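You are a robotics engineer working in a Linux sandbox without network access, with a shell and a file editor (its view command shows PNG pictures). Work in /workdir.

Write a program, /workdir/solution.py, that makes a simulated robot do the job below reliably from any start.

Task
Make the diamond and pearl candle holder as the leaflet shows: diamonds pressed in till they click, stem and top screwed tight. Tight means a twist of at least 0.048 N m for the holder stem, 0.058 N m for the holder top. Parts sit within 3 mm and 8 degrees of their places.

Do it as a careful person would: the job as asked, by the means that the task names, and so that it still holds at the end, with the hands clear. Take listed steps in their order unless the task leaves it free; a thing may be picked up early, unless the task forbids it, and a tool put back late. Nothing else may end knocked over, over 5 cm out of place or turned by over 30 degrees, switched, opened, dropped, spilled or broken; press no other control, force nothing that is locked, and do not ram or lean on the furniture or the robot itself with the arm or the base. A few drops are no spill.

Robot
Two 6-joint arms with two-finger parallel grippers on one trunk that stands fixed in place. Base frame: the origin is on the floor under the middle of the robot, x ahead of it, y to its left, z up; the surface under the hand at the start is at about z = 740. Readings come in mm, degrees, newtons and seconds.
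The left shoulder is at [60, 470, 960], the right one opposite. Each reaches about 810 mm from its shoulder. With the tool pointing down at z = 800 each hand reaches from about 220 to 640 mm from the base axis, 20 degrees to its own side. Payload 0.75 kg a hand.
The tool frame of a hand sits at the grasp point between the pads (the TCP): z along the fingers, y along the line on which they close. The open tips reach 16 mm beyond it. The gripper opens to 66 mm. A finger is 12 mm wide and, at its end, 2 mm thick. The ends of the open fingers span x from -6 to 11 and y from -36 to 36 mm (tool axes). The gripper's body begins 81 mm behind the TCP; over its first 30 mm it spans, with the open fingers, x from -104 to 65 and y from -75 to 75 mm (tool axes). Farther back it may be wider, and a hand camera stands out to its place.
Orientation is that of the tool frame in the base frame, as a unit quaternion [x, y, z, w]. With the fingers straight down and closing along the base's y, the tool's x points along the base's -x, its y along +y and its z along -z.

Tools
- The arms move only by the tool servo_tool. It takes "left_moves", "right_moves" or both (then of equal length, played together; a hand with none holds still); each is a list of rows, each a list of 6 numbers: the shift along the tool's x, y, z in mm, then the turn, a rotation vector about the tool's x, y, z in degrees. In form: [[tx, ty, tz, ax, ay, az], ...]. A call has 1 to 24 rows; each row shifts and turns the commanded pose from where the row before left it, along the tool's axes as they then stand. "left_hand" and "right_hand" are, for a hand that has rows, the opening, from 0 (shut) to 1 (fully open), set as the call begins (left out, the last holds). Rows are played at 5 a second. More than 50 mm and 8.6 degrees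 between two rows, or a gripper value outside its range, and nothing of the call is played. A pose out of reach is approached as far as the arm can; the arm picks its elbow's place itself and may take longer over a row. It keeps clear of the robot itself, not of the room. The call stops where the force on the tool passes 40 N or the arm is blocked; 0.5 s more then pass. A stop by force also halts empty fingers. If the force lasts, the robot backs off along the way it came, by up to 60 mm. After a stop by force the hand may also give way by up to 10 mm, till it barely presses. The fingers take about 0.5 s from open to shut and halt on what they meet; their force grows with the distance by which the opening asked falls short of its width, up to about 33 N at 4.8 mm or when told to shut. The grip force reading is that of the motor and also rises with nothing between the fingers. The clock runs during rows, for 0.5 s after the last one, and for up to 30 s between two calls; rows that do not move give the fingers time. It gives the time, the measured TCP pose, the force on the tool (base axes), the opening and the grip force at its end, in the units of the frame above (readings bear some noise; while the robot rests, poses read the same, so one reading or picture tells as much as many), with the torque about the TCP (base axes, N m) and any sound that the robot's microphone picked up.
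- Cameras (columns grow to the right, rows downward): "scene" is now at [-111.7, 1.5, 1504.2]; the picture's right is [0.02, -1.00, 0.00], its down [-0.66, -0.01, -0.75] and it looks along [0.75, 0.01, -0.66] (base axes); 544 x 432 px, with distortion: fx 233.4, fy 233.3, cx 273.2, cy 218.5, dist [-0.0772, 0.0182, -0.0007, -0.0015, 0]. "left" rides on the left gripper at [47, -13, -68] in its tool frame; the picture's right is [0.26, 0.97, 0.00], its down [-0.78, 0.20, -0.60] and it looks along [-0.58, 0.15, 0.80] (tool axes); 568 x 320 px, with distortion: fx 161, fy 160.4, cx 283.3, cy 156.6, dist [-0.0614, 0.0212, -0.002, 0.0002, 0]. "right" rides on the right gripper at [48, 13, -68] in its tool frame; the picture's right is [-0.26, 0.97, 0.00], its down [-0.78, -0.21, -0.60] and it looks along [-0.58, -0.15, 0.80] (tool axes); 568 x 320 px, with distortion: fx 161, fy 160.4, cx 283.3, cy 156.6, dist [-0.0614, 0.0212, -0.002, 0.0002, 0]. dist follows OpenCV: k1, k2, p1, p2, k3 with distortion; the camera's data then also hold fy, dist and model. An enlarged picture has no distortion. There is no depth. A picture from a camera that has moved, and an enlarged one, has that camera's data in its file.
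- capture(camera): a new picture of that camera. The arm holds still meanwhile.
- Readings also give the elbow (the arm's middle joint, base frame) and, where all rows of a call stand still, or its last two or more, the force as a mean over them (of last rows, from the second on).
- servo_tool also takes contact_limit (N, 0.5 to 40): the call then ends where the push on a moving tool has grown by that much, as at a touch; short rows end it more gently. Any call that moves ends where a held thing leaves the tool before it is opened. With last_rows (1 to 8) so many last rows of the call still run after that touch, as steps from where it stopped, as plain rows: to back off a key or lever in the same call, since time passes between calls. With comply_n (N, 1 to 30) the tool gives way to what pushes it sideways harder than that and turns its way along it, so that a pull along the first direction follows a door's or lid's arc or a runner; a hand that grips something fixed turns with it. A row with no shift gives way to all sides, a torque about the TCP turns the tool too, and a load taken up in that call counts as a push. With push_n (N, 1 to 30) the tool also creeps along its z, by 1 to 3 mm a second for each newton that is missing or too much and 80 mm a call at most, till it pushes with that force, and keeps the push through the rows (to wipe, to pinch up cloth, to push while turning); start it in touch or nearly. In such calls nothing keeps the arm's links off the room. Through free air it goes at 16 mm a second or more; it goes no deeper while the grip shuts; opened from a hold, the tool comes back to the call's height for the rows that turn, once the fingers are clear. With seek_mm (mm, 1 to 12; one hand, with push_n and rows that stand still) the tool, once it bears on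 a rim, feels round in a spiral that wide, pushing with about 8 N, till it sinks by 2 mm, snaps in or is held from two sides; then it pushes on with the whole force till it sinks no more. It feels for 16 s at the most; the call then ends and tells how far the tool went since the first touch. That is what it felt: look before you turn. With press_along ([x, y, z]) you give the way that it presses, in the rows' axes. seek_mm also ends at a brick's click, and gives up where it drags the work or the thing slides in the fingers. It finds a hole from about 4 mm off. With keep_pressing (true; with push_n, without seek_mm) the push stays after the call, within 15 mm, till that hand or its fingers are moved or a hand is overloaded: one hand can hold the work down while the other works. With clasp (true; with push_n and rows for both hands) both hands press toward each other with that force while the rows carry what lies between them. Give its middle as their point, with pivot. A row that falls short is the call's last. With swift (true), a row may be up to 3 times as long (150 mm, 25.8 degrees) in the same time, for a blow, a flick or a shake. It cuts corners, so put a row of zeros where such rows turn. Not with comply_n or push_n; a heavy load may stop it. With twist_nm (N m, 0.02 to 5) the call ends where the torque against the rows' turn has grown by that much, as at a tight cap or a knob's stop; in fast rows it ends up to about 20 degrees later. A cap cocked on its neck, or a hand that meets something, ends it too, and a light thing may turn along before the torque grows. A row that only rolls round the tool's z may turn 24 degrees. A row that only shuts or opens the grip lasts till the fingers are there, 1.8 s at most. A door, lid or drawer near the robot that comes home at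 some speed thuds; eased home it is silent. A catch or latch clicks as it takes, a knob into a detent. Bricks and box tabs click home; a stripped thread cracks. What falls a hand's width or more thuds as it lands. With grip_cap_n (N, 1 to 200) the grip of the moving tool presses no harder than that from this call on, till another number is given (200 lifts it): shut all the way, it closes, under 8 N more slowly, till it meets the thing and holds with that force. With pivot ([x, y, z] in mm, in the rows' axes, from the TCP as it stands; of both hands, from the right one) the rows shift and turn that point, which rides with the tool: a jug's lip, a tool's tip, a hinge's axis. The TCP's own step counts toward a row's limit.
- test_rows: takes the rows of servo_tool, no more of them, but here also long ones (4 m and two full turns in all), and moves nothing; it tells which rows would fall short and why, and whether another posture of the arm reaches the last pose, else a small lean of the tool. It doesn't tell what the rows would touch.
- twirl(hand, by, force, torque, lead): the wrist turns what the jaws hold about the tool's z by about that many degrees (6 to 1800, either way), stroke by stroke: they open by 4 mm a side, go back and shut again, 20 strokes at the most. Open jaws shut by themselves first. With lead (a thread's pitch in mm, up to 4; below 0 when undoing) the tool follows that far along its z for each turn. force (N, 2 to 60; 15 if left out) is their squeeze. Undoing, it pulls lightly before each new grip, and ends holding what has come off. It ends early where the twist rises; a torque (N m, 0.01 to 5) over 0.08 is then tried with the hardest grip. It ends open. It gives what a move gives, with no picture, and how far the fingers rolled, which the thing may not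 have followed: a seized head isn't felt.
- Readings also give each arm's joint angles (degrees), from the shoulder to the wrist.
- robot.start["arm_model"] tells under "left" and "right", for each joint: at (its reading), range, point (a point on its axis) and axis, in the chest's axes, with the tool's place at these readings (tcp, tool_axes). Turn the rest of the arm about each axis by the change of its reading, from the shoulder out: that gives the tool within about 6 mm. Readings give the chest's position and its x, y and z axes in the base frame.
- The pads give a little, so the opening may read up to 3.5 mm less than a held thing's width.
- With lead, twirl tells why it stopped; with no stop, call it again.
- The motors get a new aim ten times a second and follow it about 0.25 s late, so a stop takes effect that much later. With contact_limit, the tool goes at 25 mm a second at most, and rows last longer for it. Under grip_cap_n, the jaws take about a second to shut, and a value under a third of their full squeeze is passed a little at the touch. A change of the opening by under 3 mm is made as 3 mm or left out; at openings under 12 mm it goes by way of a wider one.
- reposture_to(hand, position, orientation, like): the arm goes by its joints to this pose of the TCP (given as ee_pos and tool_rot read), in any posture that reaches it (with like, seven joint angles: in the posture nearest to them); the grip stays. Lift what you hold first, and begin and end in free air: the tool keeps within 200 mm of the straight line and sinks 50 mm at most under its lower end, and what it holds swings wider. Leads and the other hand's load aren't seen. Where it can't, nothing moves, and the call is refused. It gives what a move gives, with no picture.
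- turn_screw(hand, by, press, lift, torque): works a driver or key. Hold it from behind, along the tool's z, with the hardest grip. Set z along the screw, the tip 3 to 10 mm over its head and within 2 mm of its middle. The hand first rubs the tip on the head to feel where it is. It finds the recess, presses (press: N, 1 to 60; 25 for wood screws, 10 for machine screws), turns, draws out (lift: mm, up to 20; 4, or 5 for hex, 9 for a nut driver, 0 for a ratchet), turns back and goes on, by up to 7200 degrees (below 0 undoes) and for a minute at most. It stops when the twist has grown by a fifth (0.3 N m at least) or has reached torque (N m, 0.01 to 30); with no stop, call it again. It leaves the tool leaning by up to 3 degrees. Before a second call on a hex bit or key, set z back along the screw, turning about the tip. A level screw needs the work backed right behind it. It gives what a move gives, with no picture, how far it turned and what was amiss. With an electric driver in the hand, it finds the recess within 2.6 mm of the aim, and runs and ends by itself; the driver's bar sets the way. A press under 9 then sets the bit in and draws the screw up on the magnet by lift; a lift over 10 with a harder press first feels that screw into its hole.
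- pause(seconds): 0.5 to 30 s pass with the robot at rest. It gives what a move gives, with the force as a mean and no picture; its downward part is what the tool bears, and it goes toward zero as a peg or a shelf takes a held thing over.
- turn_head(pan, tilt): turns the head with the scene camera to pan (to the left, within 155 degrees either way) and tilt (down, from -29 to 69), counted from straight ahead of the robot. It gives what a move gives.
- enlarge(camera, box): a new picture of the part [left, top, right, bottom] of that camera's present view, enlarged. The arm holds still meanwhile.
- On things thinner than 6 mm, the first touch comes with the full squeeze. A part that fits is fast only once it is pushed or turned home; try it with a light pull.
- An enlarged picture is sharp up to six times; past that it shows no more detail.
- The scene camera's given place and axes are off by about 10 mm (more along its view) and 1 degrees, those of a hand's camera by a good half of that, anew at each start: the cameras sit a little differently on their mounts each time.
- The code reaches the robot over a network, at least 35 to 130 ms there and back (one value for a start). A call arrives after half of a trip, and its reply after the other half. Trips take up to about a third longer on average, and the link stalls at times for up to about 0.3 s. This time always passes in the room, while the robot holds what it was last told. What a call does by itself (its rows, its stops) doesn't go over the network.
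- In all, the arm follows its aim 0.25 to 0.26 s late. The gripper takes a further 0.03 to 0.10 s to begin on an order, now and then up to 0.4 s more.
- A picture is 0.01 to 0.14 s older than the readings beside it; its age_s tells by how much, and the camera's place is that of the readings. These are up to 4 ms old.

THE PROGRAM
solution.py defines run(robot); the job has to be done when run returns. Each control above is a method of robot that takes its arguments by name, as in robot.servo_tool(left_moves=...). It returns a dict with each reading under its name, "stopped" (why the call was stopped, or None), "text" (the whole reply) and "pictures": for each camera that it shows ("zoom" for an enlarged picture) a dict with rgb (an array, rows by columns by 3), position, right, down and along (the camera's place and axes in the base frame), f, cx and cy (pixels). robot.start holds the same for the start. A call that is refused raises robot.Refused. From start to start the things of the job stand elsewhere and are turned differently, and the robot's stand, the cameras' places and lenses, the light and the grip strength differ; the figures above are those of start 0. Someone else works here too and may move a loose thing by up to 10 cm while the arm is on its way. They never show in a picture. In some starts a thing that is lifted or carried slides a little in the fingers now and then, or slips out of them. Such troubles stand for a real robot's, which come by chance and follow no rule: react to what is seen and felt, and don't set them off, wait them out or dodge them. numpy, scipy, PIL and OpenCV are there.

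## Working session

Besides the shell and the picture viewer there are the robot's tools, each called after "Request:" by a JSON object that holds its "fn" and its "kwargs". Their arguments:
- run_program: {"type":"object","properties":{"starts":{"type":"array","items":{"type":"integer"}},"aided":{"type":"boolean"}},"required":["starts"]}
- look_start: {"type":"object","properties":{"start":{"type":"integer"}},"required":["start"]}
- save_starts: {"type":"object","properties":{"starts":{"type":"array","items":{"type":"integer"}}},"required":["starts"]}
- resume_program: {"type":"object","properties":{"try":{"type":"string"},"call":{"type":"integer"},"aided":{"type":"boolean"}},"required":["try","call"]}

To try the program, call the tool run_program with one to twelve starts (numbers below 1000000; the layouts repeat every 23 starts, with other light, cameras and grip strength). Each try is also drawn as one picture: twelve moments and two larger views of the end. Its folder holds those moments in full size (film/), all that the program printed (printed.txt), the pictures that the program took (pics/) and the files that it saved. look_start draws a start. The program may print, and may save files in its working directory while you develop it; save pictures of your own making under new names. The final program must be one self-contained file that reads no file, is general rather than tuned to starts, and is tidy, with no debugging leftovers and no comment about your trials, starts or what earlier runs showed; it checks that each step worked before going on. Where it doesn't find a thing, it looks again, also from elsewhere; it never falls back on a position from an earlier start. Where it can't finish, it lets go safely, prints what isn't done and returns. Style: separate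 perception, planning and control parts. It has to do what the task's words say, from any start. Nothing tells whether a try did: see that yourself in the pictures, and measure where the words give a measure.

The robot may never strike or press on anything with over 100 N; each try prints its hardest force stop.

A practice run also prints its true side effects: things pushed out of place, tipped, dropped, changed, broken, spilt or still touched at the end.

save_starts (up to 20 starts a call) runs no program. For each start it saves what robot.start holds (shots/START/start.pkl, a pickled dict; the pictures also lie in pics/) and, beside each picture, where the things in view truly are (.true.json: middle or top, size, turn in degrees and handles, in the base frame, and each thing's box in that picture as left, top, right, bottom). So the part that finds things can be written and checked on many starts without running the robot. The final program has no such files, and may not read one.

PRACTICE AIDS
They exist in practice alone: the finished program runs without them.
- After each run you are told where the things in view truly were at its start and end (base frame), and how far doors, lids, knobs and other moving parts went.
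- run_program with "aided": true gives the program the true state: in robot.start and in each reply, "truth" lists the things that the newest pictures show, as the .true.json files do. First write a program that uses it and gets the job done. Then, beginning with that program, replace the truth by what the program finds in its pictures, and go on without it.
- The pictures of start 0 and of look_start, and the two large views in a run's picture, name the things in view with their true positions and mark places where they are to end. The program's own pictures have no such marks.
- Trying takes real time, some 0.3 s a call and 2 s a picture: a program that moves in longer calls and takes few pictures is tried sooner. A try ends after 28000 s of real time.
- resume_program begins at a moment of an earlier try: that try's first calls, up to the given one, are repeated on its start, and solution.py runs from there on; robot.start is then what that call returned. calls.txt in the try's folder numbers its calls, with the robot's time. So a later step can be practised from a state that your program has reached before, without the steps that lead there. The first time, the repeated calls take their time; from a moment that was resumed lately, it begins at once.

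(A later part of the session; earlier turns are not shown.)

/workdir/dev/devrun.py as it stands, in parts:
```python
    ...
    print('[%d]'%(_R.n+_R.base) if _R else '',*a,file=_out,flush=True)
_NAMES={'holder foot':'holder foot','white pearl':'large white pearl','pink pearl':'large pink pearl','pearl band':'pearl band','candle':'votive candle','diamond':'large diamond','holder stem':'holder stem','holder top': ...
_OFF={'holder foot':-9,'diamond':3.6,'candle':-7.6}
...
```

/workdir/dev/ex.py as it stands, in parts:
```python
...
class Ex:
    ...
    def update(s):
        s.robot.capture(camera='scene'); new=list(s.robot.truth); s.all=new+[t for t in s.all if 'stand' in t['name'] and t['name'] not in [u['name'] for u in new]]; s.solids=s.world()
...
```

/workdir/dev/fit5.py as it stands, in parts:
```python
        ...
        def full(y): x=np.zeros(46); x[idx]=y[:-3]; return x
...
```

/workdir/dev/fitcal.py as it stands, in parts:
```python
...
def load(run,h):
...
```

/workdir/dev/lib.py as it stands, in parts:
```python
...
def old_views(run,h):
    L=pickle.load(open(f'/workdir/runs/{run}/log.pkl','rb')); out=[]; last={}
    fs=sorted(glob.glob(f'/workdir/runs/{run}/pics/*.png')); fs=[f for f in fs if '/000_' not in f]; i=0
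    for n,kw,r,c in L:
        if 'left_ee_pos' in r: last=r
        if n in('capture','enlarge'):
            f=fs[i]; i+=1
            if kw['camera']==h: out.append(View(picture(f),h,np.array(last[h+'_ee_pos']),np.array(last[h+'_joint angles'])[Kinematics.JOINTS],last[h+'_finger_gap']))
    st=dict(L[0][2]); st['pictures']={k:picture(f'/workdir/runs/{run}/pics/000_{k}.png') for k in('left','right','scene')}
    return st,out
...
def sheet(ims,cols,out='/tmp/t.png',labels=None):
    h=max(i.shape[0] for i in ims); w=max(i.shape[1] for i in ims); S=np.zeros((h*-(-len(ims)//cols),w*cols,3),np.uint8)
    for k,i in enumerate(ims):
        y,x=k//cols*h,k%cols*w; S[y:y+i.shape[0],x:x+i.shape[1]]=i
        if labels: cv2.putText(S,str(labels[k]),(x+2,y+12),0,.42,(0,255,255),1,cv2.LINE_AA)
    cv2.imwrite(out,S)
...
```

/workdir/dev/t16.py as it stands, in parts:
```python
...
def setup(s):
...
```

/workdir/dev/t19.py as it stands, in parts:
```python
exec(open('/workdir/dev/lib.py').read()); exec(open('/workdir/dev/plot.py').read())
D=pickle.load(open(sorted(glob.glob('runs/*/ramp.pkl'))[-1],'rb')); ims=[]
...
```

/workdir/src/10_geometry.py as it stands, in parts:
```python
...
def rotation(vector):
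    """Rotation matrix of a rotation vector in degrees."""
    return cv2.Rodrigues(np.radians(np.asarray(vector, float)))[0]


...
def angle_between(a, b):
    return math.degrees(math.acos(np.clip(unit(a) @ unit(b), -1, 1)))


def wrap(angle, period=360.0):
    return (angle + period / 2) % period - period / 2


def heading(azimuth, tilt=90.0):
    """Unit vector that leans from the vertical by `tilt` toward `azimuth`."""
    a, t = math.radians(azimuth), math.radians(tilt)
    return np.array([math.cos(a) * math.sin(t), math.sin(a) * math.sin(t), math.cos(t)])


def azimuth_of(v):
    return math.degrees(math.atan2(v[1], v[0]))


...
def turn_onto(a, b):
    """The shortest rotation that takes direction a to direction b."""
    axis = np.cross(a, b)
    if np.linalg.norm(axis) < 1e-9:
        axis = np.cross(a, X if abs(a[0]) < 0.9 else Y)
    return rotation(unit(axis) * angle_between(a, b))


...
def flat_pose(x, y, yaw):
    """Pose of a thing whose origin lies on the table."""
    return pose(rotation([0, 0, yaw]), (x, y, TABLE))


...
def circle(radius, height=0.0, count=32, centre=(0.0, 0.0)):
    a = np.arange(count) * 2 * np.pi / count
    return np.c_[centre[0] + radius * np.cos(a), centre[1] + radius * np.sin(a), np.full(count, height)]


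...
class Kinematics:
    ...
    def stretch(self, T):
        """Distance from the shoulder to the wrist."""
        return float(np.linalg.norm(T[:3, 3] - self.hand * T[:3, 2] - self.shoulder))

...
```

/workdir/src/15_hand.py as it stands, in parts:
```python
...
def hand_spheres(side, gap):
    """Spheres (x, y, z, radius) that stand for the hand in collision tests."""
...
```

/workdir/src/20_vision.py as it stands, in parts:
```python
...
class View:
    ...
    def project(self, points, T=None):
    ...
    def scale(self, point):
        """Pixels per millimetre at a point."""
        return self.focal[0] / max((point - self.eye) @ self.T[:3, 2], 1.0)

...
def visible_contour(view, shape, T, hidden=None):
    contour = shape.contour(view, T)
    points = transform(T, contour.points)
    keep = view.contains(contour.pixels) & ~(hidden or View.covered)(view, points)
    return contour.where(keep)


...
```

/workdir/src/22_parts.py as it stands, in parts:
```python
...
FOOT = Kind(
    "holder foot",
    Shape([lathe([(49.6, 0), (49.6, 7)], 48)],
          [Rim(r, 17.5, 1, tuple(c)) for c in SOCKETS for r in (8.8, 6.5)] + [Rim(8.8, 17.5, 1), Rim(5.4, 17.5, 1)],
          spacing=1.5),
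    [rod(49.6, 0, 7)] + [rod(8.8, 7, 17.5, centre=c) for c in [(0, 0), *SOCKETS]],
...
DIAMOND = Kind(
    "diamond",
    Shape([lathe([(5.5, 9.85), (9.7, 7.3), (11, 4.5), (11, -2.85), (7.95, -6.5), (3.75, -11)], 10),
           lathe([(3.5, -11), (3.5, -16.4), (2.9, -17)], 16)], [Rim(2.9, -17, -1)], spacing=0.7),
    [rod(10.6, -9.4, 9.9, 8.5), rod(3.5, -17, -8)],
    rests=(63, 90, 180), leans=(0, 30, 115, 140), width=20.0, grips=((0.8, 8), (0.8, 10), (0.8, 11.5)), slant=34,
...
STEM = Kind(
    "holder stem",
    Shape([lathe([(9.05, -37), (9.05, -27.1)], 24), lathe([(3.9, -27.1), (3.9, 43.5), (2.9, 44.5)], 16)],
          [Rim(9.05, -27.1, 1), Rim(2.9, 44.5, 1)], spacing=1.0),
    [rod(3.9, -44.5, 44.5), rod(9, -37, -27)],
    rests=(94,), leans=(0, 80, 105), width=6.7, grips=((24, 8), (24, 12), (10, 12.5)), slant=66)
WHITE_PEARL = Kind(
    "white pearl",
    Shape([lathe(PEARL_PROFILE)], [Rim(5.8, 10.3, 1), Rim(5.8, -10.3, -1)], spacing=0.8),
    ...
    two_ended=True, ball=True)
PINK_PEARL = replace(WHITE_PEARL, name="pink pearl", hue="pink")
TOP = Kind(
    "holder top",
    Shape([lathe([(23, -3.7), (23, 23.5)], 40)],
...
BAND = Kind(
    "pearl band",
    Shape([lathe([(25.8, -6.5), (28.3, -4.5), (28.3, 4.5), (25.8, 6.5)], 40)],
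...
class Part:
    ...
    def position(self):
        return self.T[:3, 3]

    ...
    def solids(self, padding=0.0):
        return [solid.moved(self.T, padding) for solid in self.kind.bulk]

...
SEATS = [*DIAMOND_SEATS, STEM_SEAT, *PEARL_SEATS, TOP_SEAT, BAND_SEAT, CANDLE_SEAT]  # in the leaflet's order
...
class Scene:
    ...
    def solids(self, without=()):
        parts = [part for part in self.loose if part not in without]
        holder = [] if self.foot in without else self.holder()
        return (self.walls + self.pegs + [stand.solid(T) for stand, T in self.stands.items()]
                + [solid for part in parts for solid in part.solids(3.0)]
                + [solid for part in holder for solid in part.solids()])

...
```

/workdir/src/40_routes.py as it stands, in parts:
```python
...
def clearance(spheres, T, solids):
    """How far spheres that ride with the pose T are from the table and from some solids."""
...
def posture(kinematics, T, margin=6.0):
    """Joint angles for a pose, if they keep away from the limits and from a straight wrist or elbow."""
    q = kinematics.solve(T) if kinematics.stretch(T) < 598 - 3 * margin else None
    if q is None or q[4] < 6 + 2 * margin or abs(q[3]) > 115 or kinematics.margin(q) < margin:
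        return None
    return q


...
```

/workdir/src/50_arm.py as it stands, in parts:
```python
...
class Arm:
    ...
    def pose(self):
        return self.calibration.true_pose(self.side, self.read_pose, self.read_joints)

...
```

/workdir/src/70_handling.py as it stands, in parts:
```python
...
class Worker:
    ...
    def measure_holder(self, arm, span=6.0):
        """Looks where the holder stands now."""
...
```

```bash
cd /workdir; cat > dev/t17.py <<'EOF'
exec(open('/workdir/dev/t16.py').read().split("if __name__")[0])
from collections import Counter
for s,xy in((3,(626,168)),(6,(612,32)),(8,(615,155)),(16,(687,122)),(4,(639,30)),(9,(642,-44))):
  for nostem in(0,1):
    rig=setup(s); sc=rig.scene; sc.foot=Part(FOOT,flat_pose(335,0,0)); p=min(sc.loose,key=lambda p:np.linalg.norm(p.position[:2]-xy))
    sc.loose=[q for q in sc.loose if q is p or (q.kind is not DIAMOND and not(nostem and q.kind is STEM))]
    out=[]
    for a in rig.arms:
      others=sc.solids([p]); own=p.solids(); az0=azimuth_of(p.position-a.kinematics.shoulder)
      for tilt in range(0,70,4):
        for az in range(-70,71,10):
          z=heading(az0+az,180-tilt); R0=turn_onto(Z,z)
          if a.kinematics.stretch(pose(R0,p.position-z*11))>597: continue
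          for spin in range(0,360,15):
            R=R0@rotation(Z*spin)
            for depth in(9,12.5):
                T=pose(R,p.position-R@[3.5,0,depth])
                if posture(a.kinematics,T,1) is None: continue
                sp=hand_spheres(a.side,28); r=clearance(sp,T,others)
                if r>-3: out.append((r,tilt,az,spin,depth,R[2,1],R[:,1]@p.axis,clearance(sp,T,own),a.sign))
    out=np.array(sorted(out,reverse=True)).reshape(-1,9); print(s,xy,'nostem',nostem,len(out),(out[:,0]>1).sum()); print(out[:3])
EOF
time python3 dev/t17.py
```

```text
3 (626, 168) nostem 0 208 24
[[  4.31  16.    10.   345.    12.5    0.01  -0.01   3.43   1.  ]
 [  4.16  16.    20.     0.    12.5    0.04  -0.04   3.41   1.  ]
 [  3.82  16.    30.    15.    12.5    0.06  -0.06   3.39   1.  ]]
3 (626, 168) nostem 1 1626 224
[[  5.01  16.    30.   180.    12.5    0.01  -0.01   3.47   1.  ]
 [  4.76  20.    30.   180.    12.5    0.01  -0.01   3.48   1.  ]
 [  4.65  20.    40.   195.    12.5   -0.02   0.02   3.47   1.  ]]
6 (612, 32) nostem 0 23 0
[[  0.68  36.     0.   345.    12.5    0.23   0.97  -1.01   1.  ]
 [  0.67  44.    30.   195.    12.5   -0.28  -0.81   0.62   1.  ]
 [  0.08  36.    10.     0.    12.5    0.28   0.95  -1.66   1.  ]]
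6 (612, 32) nostem 1 196 41
[[  3.84  32.     0.   150.    12.5   -0.08  -0.97  -0.63   1.  ]
 [  3.69  36.   -10.   135.    12.5   -0.04  -0.99  -1.77   1.  ]
 [  3.59  36.     0.   150.    12.5   -0.09  -0.97  -0.96   1.  ]]
8 (615, 155) nostem 0 195 1
[[  2.59  16.   -40.    45.    12.5    0.25   0.26   3.29   1.  ]
 [  0.78  28.   -50.   210.    12.5   -0.44  -0.06   0.78   1.  ]
 [  0.42  16.   -30.    75.    12.5    0.2    0.14   3.36   1.  ]]
8 (615, 155) nostem 1 764 49
[[  2.88  20.   -50.    30.    12.5    0.32   0.15   2.88   1.  ]
 [  2.74  12.   -10.   105.    12.5    0.12   0.33   3.27   1.  ]
 [  2.74  20.   -40.   225.    12.5   -0.31  -0.22   2.74   1.  ]]
16 (687, 122) nostem 0 10 0
[[  0.07  48.   -20.   300.    12.5   -0.14  -0.57   1.48   1.  ]
 [ -0.01  44.   -20.   120.    12.5    0.13   0.58   2.41   1.  ]
 [ -1.05  48.   -20.   120.    12.5    0.14   0.57   1.74   1.  ]]
16 (687, 122) nostem 1 99 14
[[  3.77  40.   -10.   135.    12.5    0.07   0.68   2.01   1.  ]
 [  3.7   40.     0.   330.    12.5   -0.01  -0.75   0.11   1.  ]
 [  3.54  44.     0.   330.    12.5   -0.01  -0.75   0.44   1.  ]]
4 (639, 30) nostem 0 41 3
[[  3.05  48.    10.   330.    12.5   -0.04   0.95  -1.86   1.  ]
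 [  2.94  52.    10.   330.    12.5   -0.04   0.95  -1.52   1.  ]
 [  2.08  48.     0.   315.    12.5   -0.1    0.9   -0.89   1.  ]]
4 (639, 30) nostem 1 42 3
[[  3.05  48.    10.   330.    12.5   -0.04   0.95  -1.86   1.  ]
 [  2.94  52.    10.   330.    12.5   -0.04   0.95  -1.52   1.  ]
 [  2.08  48.     0.   315.    12.5   -0.1    0.9   -0.89   1.  ]]
9 (642, -44) nostem 0 186 37
[[  4.03  44.   -10.   210.    12.5   -0.05   0.73   1.91  -1.  ]
 [  3.51  44.    10.    45.    12.5   -0.01  -0.39   3.3   -1.  ]
 [  3.38  48.    10.    45.    12.5   -0.02  -0.39   3.3   -1.  ]]
9 (642, -44) nostem 1 186 37
[[  4.03  44.   -10.   210.    12.5   -0.05   0.73   1.91  -1.  ]
 [  3.51  44.    10.    45.    12.5   -0.01  -0.39   3.3   -1.  ]
 [  3.38  48.    10.    45.    12.5   -0.02  -0.39   3.3   -1.  ]]
real	0m10.445s
user	0m10.546s
sys	0m0.063s
```

```bash
cd /workdir; cat > dev/cases.py <<'EOF'
exec(open('/workdir/dev/lib.py').read())
import __main__
def _singletons():
    d={('g',k):v for k,v in globals().items() if isinstance(v,(type,Kind,Stand))}
    d.update({('seat',i):s for i,s in enumerate(SEATS)}); d['robot']=None; return d
class _Un(pickle.Unpickler):
    def persistent_load(s,k): return _singletons().get(k)
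    def find_class(s,m,n): return globals()[n] if n in globals() and not m.startswith(('numpy','builtins','copyreg')) else super().find_class(m,n)
def fix(v):
    if isinstance(v.rgb,tuple): v.rgb=cv2.imdecode(np.frombuffer(v.rgb[1],np.uint8),1)
    return v
def case(f):
    c=_Un(open(f,'rb')).load()
    for v in ([c[0]] if isinstance(c[0],View) else c[3]): fix(v)
    return c
def cases(pattern):
    for f in sorted(glob.glob('/workdir/runs/'+pattern)): yield f.split('runs/')[1].replace('/cases/',' ').replace('_start',' s')[:-4],case(f)
NAMES={'holder foot':'holder foot','white pearl':'large white pearl','pink pearl':'large pink pearl','pearl band':'pearl band','candle':'votive candle','diamond':'large diamond','holder stem':'holder stem','holder top':'holder top'}
OFFS={'holder foot':-9,'diamond':3.6,'candle':-7.6}
def err(kind,T,truth):
    c=T[:3,3]-T[:3,2]*OFFS.get(kind.name,0); o=[t for t in truth or [] if t['name']==NAMES[kind.name]]
    if not o: return np.full(4,np.nan)
    t=min(o,key=lambda t:np.linalg.norm(np.array(t['centre'])-c)); tilt=angle_between(T[:3,2],Z); d=tilt-t['tilt']
    if kind.two_ended: d=min(d,180-tilt-t['tilt'],key=abs)
    return np.r_[c-t['centre'],wrap(azimuth_of(T[:3,0])-t['yaw'],60) if kind is FOOT else d]
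def crop(v,c,r,items=(),size=260):
    p=v.project(np.array(c,float)); k=v.scale(np.array(c,float))*r*2/size
    M=np.array([[k,0,p[0]-k*size/2],[0,k,p[1]-k*size/2]]); im=cv2.warpAffine(v.rgb[...,::-1],M,(size,size),flags=cv2.INTER_CUBIC|cv2.WARP_INVERSE_MAP)
    for px,col in items:
        for u in (px-M[:,2])/k: cv2.circle(im,tuple(np.rint(u*16).astype(int)),12,col,-1,cv2.LINE_AA,4)
    return im
EOF
cat > dev/t23.py <<'EOF'
exec(open('/workdir/dev/cases.py').read())
ims=[]
name,fit,part,views,scene,truth,helds=case('runs/029_start3/cases/0072_inspect.pkl')
for v in views:
    f=measure_holder(v,scene,span=8); print(f.support,f.count,err(FOOT,f.T,truth))
    ims.append(crop(v,f.T[:3,3],60,[(visible_contour(v,FOOT.shape,f.T).pixels,(0,255,0))],400))
print([t for t in truth if 'foot' in t['name']])
name,fit,part,views,scene,truth,helds=case('runs/029_start3/cases/0111_holder.pkl')
v=views[0];ims.append(crop(v,fit.T[:3,3],60,[(visible_contour(v,FOOT.shape,fit.T).pixels,(0,255,0))],400))
sheet(ims,3)
EOF
python3 dev/t23.py
```

```text
0.7754494491213145 644 [-0.48 -1.96  0.08 -0.34]
0.6879122822303796 625 [-0.33 -2.43 -0.32 -0.42]
[{'name': 'holder foot', 'centre': [469.0, -4.0, 749.0], 'size': [100.0, 100.0, 18.0], 'yaw': -172.0, 'tilt': 0, 'foot_top_z': [740.0, 758.0]}]
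```

View /tmp/t.png

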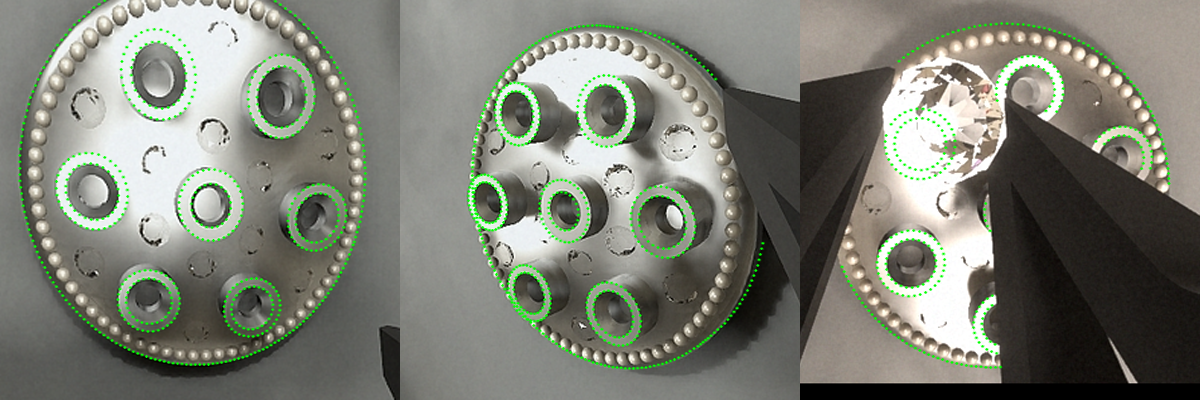

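```bash
cd /workdir; wc -l src/* dev/*.py dev/*.sh; cat src/00_head* src/10_geometry* src/15_hand* src/22_parts*
```

```text
    15 src/00_head.py
   220 src/10_geometry.py
    55 src/15_hand.py
   388 src/20_vision.py
   229 src/22_parts.py
   140 src/25_calibration.py
   174 src/30_survey.py
   113 src/35_closeups.py
   106 src/40_routes.py
   215 src/45_grasps.py
   181 src/50_arm.py
   179 src/60_rig.py
   204 src/70_handling.py
   121 src/90_job.py
    16 dev/cam.py
    31 dev/cases.py
    19 dev/data.py
    26 dev/devlib.py
    80 dev/devrun.py
    28 dev/e1.py
    31 dev/e10.py
    14 dev/e11.py
    20 dev/e12.py
    13 dev/e13.py
    13 dev/e14.py
    17 dev/e15.py
    29 dev/e16.py
    16 dev/e17.py
    21 dev/e18.py
    26 dev/e19.py
    27 dev/e2.py
     8 dev/e20.py
    28 dev/e21.py
    43 dev/e22.py
    12 dev/e23.py
    27 dev/e24.py
    41 dev/e25.py
    22 dev/e3.py
    36 dev/e4.py
    20 dev/e5.py
    17 dev/e6.py
    30 dev/e7.py
    20 dev/e8.py
    23 dev/e9.py
   121 dev/ex.py
    28 dev/fit2.py
    27 dev/fit3.py
    24 dev/fit4.py
    30 dev/fit5.py
    54 dev/fitcal.py
    20 dev/jlog.py
    30 dev/kin.py
   101 dev/lib.py
    17 dev/plot.py
    31 dev/servo.py
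    20 dev/t1.py
     8 dev/t10.py
     3 dev/t11.py
    22 dev/t12.py
    25 dev/t13.py
    23 dev/t14.py
    24 dev/t15.py
    34 dev/t16.py
    21 dev/t17.py
     6 dev/t18.py
     9 dev/t19.py
    37 dev/t2.py
    24 dev/t20.py
    17 dev/t21.py
     9 dev/t22.py
    10 dev/t23.py
    10 dev/t3.py
    34 dev/t4.py
    13 dev/t5.py
     4 dev/t6.py
    15 dev/t7.py
    18 dev/t8.py
    11 dev/t9.py
    13 dev/tile.py
    48 dev/xlib.py
     3 dev/build.sh
     2 dev/mk.sh
     3 dev/xb.sh
     3 dev/yb.sh
  4046 total
"""Assembles the diamond and pearl candle holder."""

import math
from dataclasses import dataclass, field, replace
from functools import cached_property, lru_cache

import cv2
import numpy as np
from scipy.spatial.transform import Rotation

TABLE = 740.0
CHEST = 960.0
SIDES = ("left", "right")


# ======================================================================================
# Geometry
# ======================================================================================

X, Y, Z = np.eye(3)
DOWNWARD = np.diag([-1.0, 1.0, -1.0])  # the tool pointing down, its camera on the robot's side


def unit(v):
    v = np.asarray(v, float)
    return v / np.maximum(np.linalg.norm(v, axis=-1, keepdims=True), 1e-12)


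def rotation(vector):
    """Rotation matrix of a rotation vector in degrees."""
    return cv2.Rodrigues(np.radians(np.asarray(vector, float)))[0]


def rotation_vector(matrix):
    """Rotation vector in degrees of a rotation matrix."""
    return Rotation.from_matrix(matrix).as_rotvec(degrees=True)


def angle_between(a, b):
    return math.degrees(math.acos(np.clip(unit(a) @ unit(b), -1, 1)))


def wrap(angle, period=360.0):
    return (angle + period / 2) % period - period / 2


def heading(azimuth, tilt=90.0):
    """Unit vector that leans from the vertical by `tilt` toward `azimuth`."""
    a, t = math.radians(azimuth), math.radians(tilt)
    return np.array([math.cos(a) * math.sin(t), math.sin(a) * math.sin(t), math.cos(t)])


def azimuth_of(v):
    return math.degrees(math.atan2(v[1], v[0]))


def pose(orientation=None, position=(0, 0, 0)):
    T = np.eye(4)
    if orientation is not None:
        T[:3, :3] = orientation
    T[:3, 3] = position
    return T


def inverse(T):
    return pose(T[:3, :3].T, -T[:3, :3].T @ T[:3, 3])


def transform(T, points):
    return np.asarray(points, float) @ T[:3, :3].T + T[:3, 3]


def shifted(T, shift):
    return pose(T[:3, :3], T[:3, 3] + shift)


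def turn_onto(a, b):
    """The shortest rotation that takes direction a to direction b."""
    axis = np.cross(a, b)
    if np.linalg.norm(axis) < 1e-9:
        axis = np.cross(a, X if abs(a[0]) < 0.9 else Y)
    return rotation(unit(axis) * angle_between(a, b))


def axis_pose(position, axis=Z):
    """Pose of a body of revolution."""
    return pose(turn_onto(Z, axis), position)


def flat_pose(x, y, yaw):
    """Pose of a thing whose origin lies on the table."""
    return pose(rotation([0, 0, yaw]), (x, y, TABLE))


def blend(A, B, share):
    turn = rotation_vector(A[:3, :3].T @ B[:3, :3])
    return pose(A[:3, :3] @ rotation(turn * share), A[:3, 3] + (B[:3, 3] - A[:3, 3]) * share)


def circle(radius, height=0.0, count=32, centre=(0.0, 0.0)):
    a = np.arange(count) * 2 * np.pi / count
    return np.c_[centre[0] + radius * np.cos(a), centre[1] + radius * np.sin(a), np.full(count, height)]


def lathe(profile, count=32, centre=(0.0, 0.0)):
    """Corner points of a convex body of revolution given as (radius, height) pairs."""
    return np.vstack([circle(r, h, count, centre) for r, h in profile])


def box(xs, ys, zs):
    return np.array([[x, y, z] for x in xs for y in ys for z in zs], float)


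@dataclass
class Solid:
    """A box, or with `round` a cylinder about its z axis, given by half its sizes and a padding."""

    T: np.ndarray
    half: tuple
    round: bool = False
    padding: float = 0.0
    bore: float = -math.inf

    def distance(self, points):
        local = np.abs((points - self.T[:3, 3]) @ self.T[:3, :3])
        if self.round:
            radius = np.hypot(local[:, 0], local[:, 1])
            excess = np.stack([np.maximum(radius - self.half[0], self.bore - radius), local[:, 2] - self.half[2]])
        else:
            excess = (local - self.half).T
        return np.sqrt((np.maximum(excess, 0) ** 2).sum(0)) + np.minimum(excess.max(0), 0) - self.padding

    def moved(self, T, padding=0.0):
        return replace(self, T=T @ self.T, padding=self.padding + padding)

    def spheres(self):
        """Spheres (x, y, z, radius) along the surface of a cylinder."""
        radius, _, height = self.half
        levels = np.linspace(-height, height, 2 + int(height / 8))
        points = transform(self.T, lathe([(radius, z) for z in levels], 8 if radius < 12 else 20))
        return np.c_[points, np.full(len(points), self.padding)]


def rod(radius, low, high, rounding=0.0, bore=-math.inf, centre=(0.0, 0.0)):
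    """An upright cylinder with rounded edges."""
    half = (radius - rounding, radius - rounding, (high - low) / 2 - rounding)
    return Solid(pose(position=(*centre, (low + high) / 2)), half, True, rounding, bore)


def read_pose(reply, side):
    return pose(Rotation.from_quat(reply[side + "_tool_rot"]).as_matrix(), reply[side + "_ee_pos"])


class Kinematics:
    """A six-joint arm with a spherical wrist; joint angles in degrees."""

    JOINTS = [0, 1, 3, 4, 5, 6]

    def __init__(self, model, chest):
        point = np.array(model["point"])[self.JOINTS] + chest
        axis = np.array(model["axis"])[self.JOINTS]
        at = np.array(model["at"])[self.JOINTS]
        self.limits = np.array(model["range"])[self.JOINTS]
        self.shoulder = point[1]
        upper, fore = point[2] - point[1], point[4] - point[2]
        hand = np.array(model["tcp"]) + chest - point[4]
        self.upper, self.fore, self.hand = (float(np.linalg.norm(v)) for v in (upper, fore, hand))
        self.bend = at[2] - angle_between(upper, fore)
        self.signs = np.sign([axis[0] @ Z, 1, 1, axis[3] @ fore, 1, axis[5] @ hand])

    def chain(self, q):
        """Elbow, wrist and tool pose."""
        a = q * self.signs
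        waist = rotation([0, 0, a[0]])
        elbow = self.shoulder + self.upper * heading(a[0], a[1] + self.bend)
        wrist = elbow + self.fore * heading(a[0], a[1] + a[2])
        R = waist @ rotation([0, a[1] + a[2], 0]) @ rotation([0, 0, a[3]])
        R = R @ rotation([0, a[4], 0]) @ rotation([0, 0, a[5]])
        return elbow, wrist, pose(R, wrist + self.hand * R[:, 2])

    def forward(self, q):
        return self.chain(q)[2]

    def stretch(self, T):
        """Distance from the shoulder to the wrist."""
        return float(np.linalg.norm(T[:3, 3] - self.hand * T[:3, 2] - self.shoulder))

    def solve(self, T, near=None):
        """Joint angles for a tool pose, or None. Of the two wrist postures the one closer to `near`."""
        w = T[:3, 3] - self.hand * T[:3, 2] - self.shoulder
        d = float(np.linalg.norm(w))
        if not 150 < d < self.upper + self.fore - 0.5:
            return None
        at_shoulder = math.degrees(math.acos((d * d + self.upper**2 - self.fore**2) / (2 * d * self.upper)))
        at_wrist = math.degrees(math.acos((d * d + self.fore**2 - self.upper**2) / (2 * d * self.fore)))
        waist, slope = azimuth_of(w), math.degrees(math.acos(w[2] / d))
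        lift, fore = slope - at_shoulder - self.bend, slope + at_wrist
        M = (rotation([0, 0, waist]) @ rotation([0, fore, 0])).T @ T[:3, :3]
        pitch = math.degrees(math.acos(np.clip(M[2, 2], -1, 1)))
        roll, spin = azimuth_of(M[:2, 2]), azimuth_of((-M[2, 0], M[2, 1]))
        options = [
            np.array([waist, lift, fore - lift, wrap(roll + flip), sign * pitch, wrap(spin + flip)]) * self.signs
            for sign, flip in ((1, 0), (-1, 180))
        ]
        return min(options, key=lambda q: abs(q[3] - (0 if near is None else near[3])))

    def margin(self, q):
        """Degrees left to the nearest joint limit."""
        return float(np.minimum(q - self.limits[:, 0], self.limits[:, 1] - q).min())

    def torques(self, q, force, point):
        """Torques in N m with which the joints exert a force at a point that rides with the tool."""
        local = transform(inverse(self.forward(q)), point)
        moved = np.array([transform(self.forward(q + 0.01 * e), local) for e in np.eye(6)])
        return np.degrees((moved - point) @ force / 0.01) / 1000

    def loads(self, q):
        """Rough gravity torques on the joints, N m."""
        elbow, wrist, T = self.chain(q)
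        out = heading(q[0] * self.signs[0])
        hand = 0.55 * wrist + 0.45 * T[:3, 3]
        masses = [(0.8, (self.shoulder + elbow) / 2), (0.9, (elbow + wrist) / 2), (0.9, hand)]
        moment = np.cross(hand - wrist, -Z) * 0.9
        fore = unit(wrist - elbow)
        pitch_axis = rotation(fore * q[3] * self.signs[3]) @ np.cross(Z, out)
        return 0.0098 * np.array([
            0,
            sum(m * (c - self.shoulder) @ out for m, c in masses),
            sum(m * (c - elbow) @ out for m, c in masses[1:]),
            moment @ fore * self.signs[3],
            moment @ pitch_axis,
            0,
        ])


# ======================================================================================
# The hand's own shape, in its tool frame
# ======================================================================================

OPENING = 66.0
TIP = 15.7
PAD_MIDDLE = 3.5
FINGERTIPS = np.array([4.2, 0.0, TIP])  # the middle of the shut fingers' end
# Cross sections of a finger: z, its span in x, and its span outward from half the opening.
FINGER = np.array([
    (-81.0, -22.0, 22.0, 6.0, 28.0),
    (-60.0, -28.0, 28.0, 6.0, 30.0),
    (-45.0, -23.0, 24.0, 6.0, 27.0),
    (-22.0, -14.3, 16.3, 3.8, 18.3),
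    (TIP, -0.75, 9.2, -0.1, 1.65),
])


def finger_section(z):
    return [np.interp(z, FINGER[:, 0], FINGER[:, k]) for k in (1, 2, 3, 4)]


def finger_distance(points, gap):
    """Approximate signed distance of points from the nearer finger."""
    x, y, z = points[..., 0], np.abs(points[..., 1]) - gap / 2, points[..., 2]
    low, high, inner, outer = finger_section(z)
    excess = np.stack([0.95 * np.maximum(low - x, x - high), np.maximum(inner - y, 0.94 * (y - outer)),
                       np.maximum(z - TIP, FINGER[0, 0] - z)])
    return np.linalg.norm(np.maximum(excess, 0), axis=0) + np.minimum(excess.max(0), 0)


def finger_ends(gap):
    """The two fingers' wedge-shaped ends as convex solids."""
    end = np.vstack([box(s[1:3], s[3:5] + gap / 2, s[:1]) for s in FINGER[-2:]])
    return [end, end * [1, -1, 1]]


@lru_cache(maxsize=64)
def hand_spheres(side, gap):
    """Spheres (x, y, z, radius) that stand for the hand in collision tests."""
    points = []
    for z in (TIP, 12, 8, 4, 0, -5, -10, -16, -23, -30, -40, -50, -60, -70):
        low, high, inner, outer = finger_section(z)
        points.append(box(np.linspace(low, high, 3 if z > -20 else 4), (gap / 2 + inner, gap / 2 + outer), (z,)))
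    finger = np.vstack(points)
    groups = [
        (np.vstack([finger, finger * [1, -1, 1]]), 0.0),
        (box((-12, 12), (-62, -31, 0, 31, 62), (-98,)), 19.0),
        (box((56,), (-15 if side == "left" else 15,), (-82,)), 22.0),
        (box((-80, -50), (0,), (-114,)), 32.0),
        (box((0,), (0,), (-135, -170, -205)), 48.0),
    ]
    return np.vstack([np.c_[p, np.full(len(p), r)] for p, r in groups])


# ======================================================================================
# The things of the job
# ======================================================================================


@dataclass(eq=False)
class Stand:
    name: str
    half: tuple

    @cached_property
    def shape(self):
        x, y, z = self.half
        return Shape([box((-x, x), (-y, y), (0, 2 * z))], contrast=1, spacing=4.0)

    def solid(self, T):
        return Solid(shifted(T, Z * self.half[2]), self.half)


DIAMOND_STAND = Stand("diamond stand", (84.65, 79.65, 7.5))
PEARL_STAND = Stand("pearl stand", (99.6, 99.6, 6.0))
STANDS = (DIAMOND_STAND, PEARL_STAND)
STAND_HOLES = box((-55, -5, 5, 55), (-52, 0, 52), (15,))  # of the diamond stand, whichever way round it is


@dataclass(eq=False)
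class Kind:
    """A kind of part: a body of revolution whose z axis points up in the finished holder."""

    name: str
    shape: Shape
    bulk: list
    rests: tuple  # tilts of its axis in which it stays on a table
    leans: tuple  # other tilts in which it may be found
    width: float  # the opening that the fingers read when they hold it
    grips: tuple  # where to hold it, best first: a height on its axis and a depth along the tool's z
    slant: float  # how far the hand may lean to mount it
    squeeze: float = 200.0
    hue: str = ""
    two_ended: bool = False
    ball: bool = False
    clear: bool = False  # only the first of its solids hides what is behind it

    @cached_property
    def spheres(self):
        return np.vstack([solid.spheres() for solid in self.bulk])

    @cached_property
    def radius(self):
        return float((np.linalg.norm(self.spheres[:, :3], axis=1) + self.spheres[:, 3]).max())

    def height(self, tilt):
        """Of its origin over the plane on which it lies with that tilt."""
        return float((self.spheres[:, 3] - self.spheres[:, :3] @ heading(0, tilt)).max())

    def orientations(self, step):
        """Ways in which it may lie, so close together that its far end moves by about `step` between them."""
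        if self is FOOT:
            return [rotation(Z * spin) for spin in np.arange(0, 60, math.degrees(step / RING))]
        return [turn_onto(Z, heading(azimuth, tilt)) for tilt in self.rests + self.leans
                for azimuth in np.linspace(0, 360, 1 + int(2 * np.pi * self.radius * heading(0, tilt)[0] / step), False)]


RING = 31.0
SOCKETS = circle(RING, 0, 6)[:, :2]
PEARL_PROFILE = [(12 * math.cos(a), 12 * math.sin(a)) for a in np.linspace(-1.03, 1.03, 11)]

FOOT = Kind(
    "holder foot",
    Shape([lathe([(49.6, 0), (49.6, 7)], 48)],
          [Rim(r, 17.5, 1, tuple(c)) for c in SOCKETS for r in (8.8, 6.5)] + [Rim(8.8, 17.5, 1), Rim(5.4, 17.5, 1)],
          spacing=1.5),
    [rod(49.6, 0, 7)] + [rod(8.8, 7, 17.5, centre=c) for c in [(0, 0), *SOCKETS]],
    rests=(0,), leans=(), width=16.6, grips=((14.5, 12.5),), slant=0)
DIAMOND = Kind(
    "diamond",
    Shape([lathe([(5.5, 9.85), (9.7, 7.3), (11, 4.5), (11, -2.85), (7.95, -6.5), (3.75, -11)], 10),
           lathe([(3.5, -11), (3.5, -16.4), (2.9, -17)], 16)], [Rim(2.9, -17, -1)], spacing=0.7),
    [rod(10.6, -9.4, 9.9, 8.5), rod(3.5, -17, -8)],
    rests=(63, 90, 180), leans=(0, 30, 115, 140), width=20.0, grips=((0.8, 8), (0.8, 10), (0.8, 11.5)), slant=34,
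    ball=True)
STEM = Kind(
    "holder stem",
    Shape([lathe([(9.05, -37), (9.05, -27.1)], 24), lathe([(3.9, -27.1), (3.9, 43.5), (2.9, 44.5)], 16)],
          [Rim(9.05, -27.1, 1), Rim(2.9, 44.5, 1)], spacing=1.0),
    [rod(3.9, -44.5, 44.5), rod(9, -37, -27)],
    rests=(94,), leans=(0, 80, 105), width=6.7, grips=((24, 8), (24, 12), (10, 12.5)), slant=66)
WHITE_PEARL = Kind(
    "white pearl",
    Shape([lathe(PEARL_PROFILE)], [Rim(5.8, 10.3, 1), Rim(5.8, -10.3, -1)], spacing=0.8),
    [rod(11.7, -10.3, 10.3, 9)],
    rests=(0, 67, 90), leans=(22, 45), width=21.8, grips=((0, 8), (0, 10), (0, 11.5)), slant=32, hue="cream",
    two_ended=True, ball=True)
PINK_PEARL = replace(WHITE_PEARL, name="pink pearl", hue="pink")
TOP = Kind(
    "holder top",
    Shape([lathe([(23, -3.7), (23, 23.5)], 40)],
          [Rim(23, 23.5, 1), Rim(20.6, 23.5, 1), Rim(20.6, -5.5, 1), Rim(26.4, -3.7, 1), Rim(8.2, -10.7, 1),
           Rim(4.25, -10.7, 1)]),
    [rod(8.3, -24, -7), rod(26.4, -7, -3.7), rod(23, -4, 24)],
    rests=(0, 45, 97, 180), leans=(20, 65), width=45.1, grips=((14, 6), (14, 10), (10, 10)), slant=30, squeeze=15,
    clear=True)
BAND = Kind(
    "pearl band",
    Shape([lathe([(25.8, -6.5), (28.3, -4.5), (28.3, 4.5), (25.8, 6.5)], 40)],
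          [Rim(23.7, 6.5, 1), Rim(23.7, -6.5, 1), Rim(23.7, 6.5, -1), Rim(23.7, -6.5, -1)]),
    [rod(28.3, -6.7, 6.7, bore=23.7)],
    rests=(0,), leans=(10, 20, 30, 90), width=55.9, grips=((0, 9), (0, 10.5), (0, 12)), slant=22, squeeze=12,
    hue="cream", two_ended=True)
CANDLE = Kind(
    "candle",
    Shape([lathe([(17.2, -19.75), (18, -19), (18, 19), (17.2, 19.75)], 40), lathe([(1.5, 21), (4, 26), (0.6, 35)], 12)],
          [Rim(17.2, 19.75, 1), Rim(17.2, -19.75, -1)], spacing=1.0),
    [rod(18, -19.75, 19.75), rod(4, 19, 35)],
    rests=(0, 90), leans=(20, 70, 110), width=34.8, grips=((16, 12), (8, 10), (0, 10)), slant=22, squeeze=12,
    hue="purple")


@dataclass(eq=False)
class Part:
    kind: Kind
    T: np.ndarray

    @property
    def position(self):
        return self.T[:3, 3]

    @property
    def axis(self):
        return self.T[:3, 2]

    def moved(self, T):
        return Part(self.kind, T @ self.T)

    def solids(self, padding=0.0):
        return [solid.moved(self.T, padding) for solid in self.kind.bulk]

    def screens(self):
        """The solids that hide what is behind them."""
        return self.solids()[:1 if self.kind.clear else None]

    def spheres(self):
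        return np.c_[transform(self.T, self.kind.spheres[:, :3]), self.kind.spheres[:, 3]]

    def outline(self, margin=0.0):
        """Points whose convex hull holds the part."""
        spheres = self.spheres()
        return np.vstack([spheres[:, :3] + way * (spheres[:, 3:] + margin) for way in (X, Y, Z, -X, -Y, -Z)])


@dataclass(eq=False)
class Seat(Part):
    """A part's place in the foot's frame."""

    mouth: float  # height at which the part's lower end first meets the holder
    proud: float  # how far above its place the part is let go

    @property
    def entry(self):
        """How far above its place the part first meets the holder."""
        return self.mouth + self.kind.height(0) - self.T[2, 3]


DIAMOND_SEATS = [Seat(DIAMOND, pose(position=(*centre, 26.5)), 17.5, 1.3) for centre in SOCKETS]
STEM_SEAT, *PEARL_SEATS, TOP_SEAT, BAND_SEAT, CANDLE_SEAT = (
    Seat(kind, pose(position=Z * height), mouth, proud) for kind, height, mouth, proud in (
        (STEM, 54.2, 17.5, 3.8),
        (WHITE_PEARL, 38.0, 99.0, 1.5),
        (PINK_PEARL, 59.0, 99.0, 1.5),
        (WHITE_PEARL, 80.0, 99.0, 1.5),
        (TOP, 114.0, 99.0, 4.0),
        (BAND, 117.0, 138.0, 1.5),
        (CANDLE, 129.75, 138.0, 1.2),
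    ))
SEATS = [*DIAMOND_SEATS, STEM_SEAT, *PEARL_SEATS, TOP_SEAT, BAND_SEAT, CANDLE_SEAT]  # in the leaflet's order


@dataclass
class Thread:
    """How a part is screwed on."""

    grip: np.ndarray  # where its origin lies in the tool's frame
    gap: float  # the opening between strokes
    squeeze: float
    push: float  # keeps the foot from turning along
    seated: float  # the twist, in N m, that shows that it has run home
    tight: float  # the twist with which it is then tightened
    extra: float  # degrees of a last turn, for good measure


THREADS = {
    STEM: Thread(np.array([PAD_MIDDLE, 0, 21]), 26, 200, 12, 0.05, 0.06, 25),
    TOP: Thread(np.array([0.0, 0, 21]), 60, 20, 10, 0.05, 0.09, 6),
}
PITCH = 1.25


@dataclass
class Scene:
    """What is known to be on the table."""

    stands: dict
    walls: list
    foot: Part = None
    mounted: list = field(default_factory=list)
    loose: list = field(default_factory=list)
    pegs: list = field(default_factory=list)
    dismissed: list = field(default_factory=list)  # parts that a closer look did not bear out

    def holder(self):
        return [self.foot] + [seat.moved(self.foot.T) for seat in self.mounted] if self.foot else []

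    def solids(self, without=()):
        parts = [part for part in self.loose if part not in without]
        holder = [] if self.foot in without else self.holder()
        return (self.walls + self.pegs + [stand.solid(T) for stand, T in self.stands.items()]
                + [solid for part in parts for solid in part.solids(3.0)]
                + [solid for part in holder for solid in part.solids()])

    def level(self, point):
        """Height of the table or stand under a point."""
        tops = [TABLE + 2 * stand.half[2] for stand, T in self.stands.items()
                if np.all(np.abs(transform(inverse(T), point)[:2]) < stand.half[:2])]
        return max(tops, default=TABLE)

    def free_seats(self, kind):
        return [seat for seat in SEATS if seat.kind is kind and seat not in self.mounted]
```

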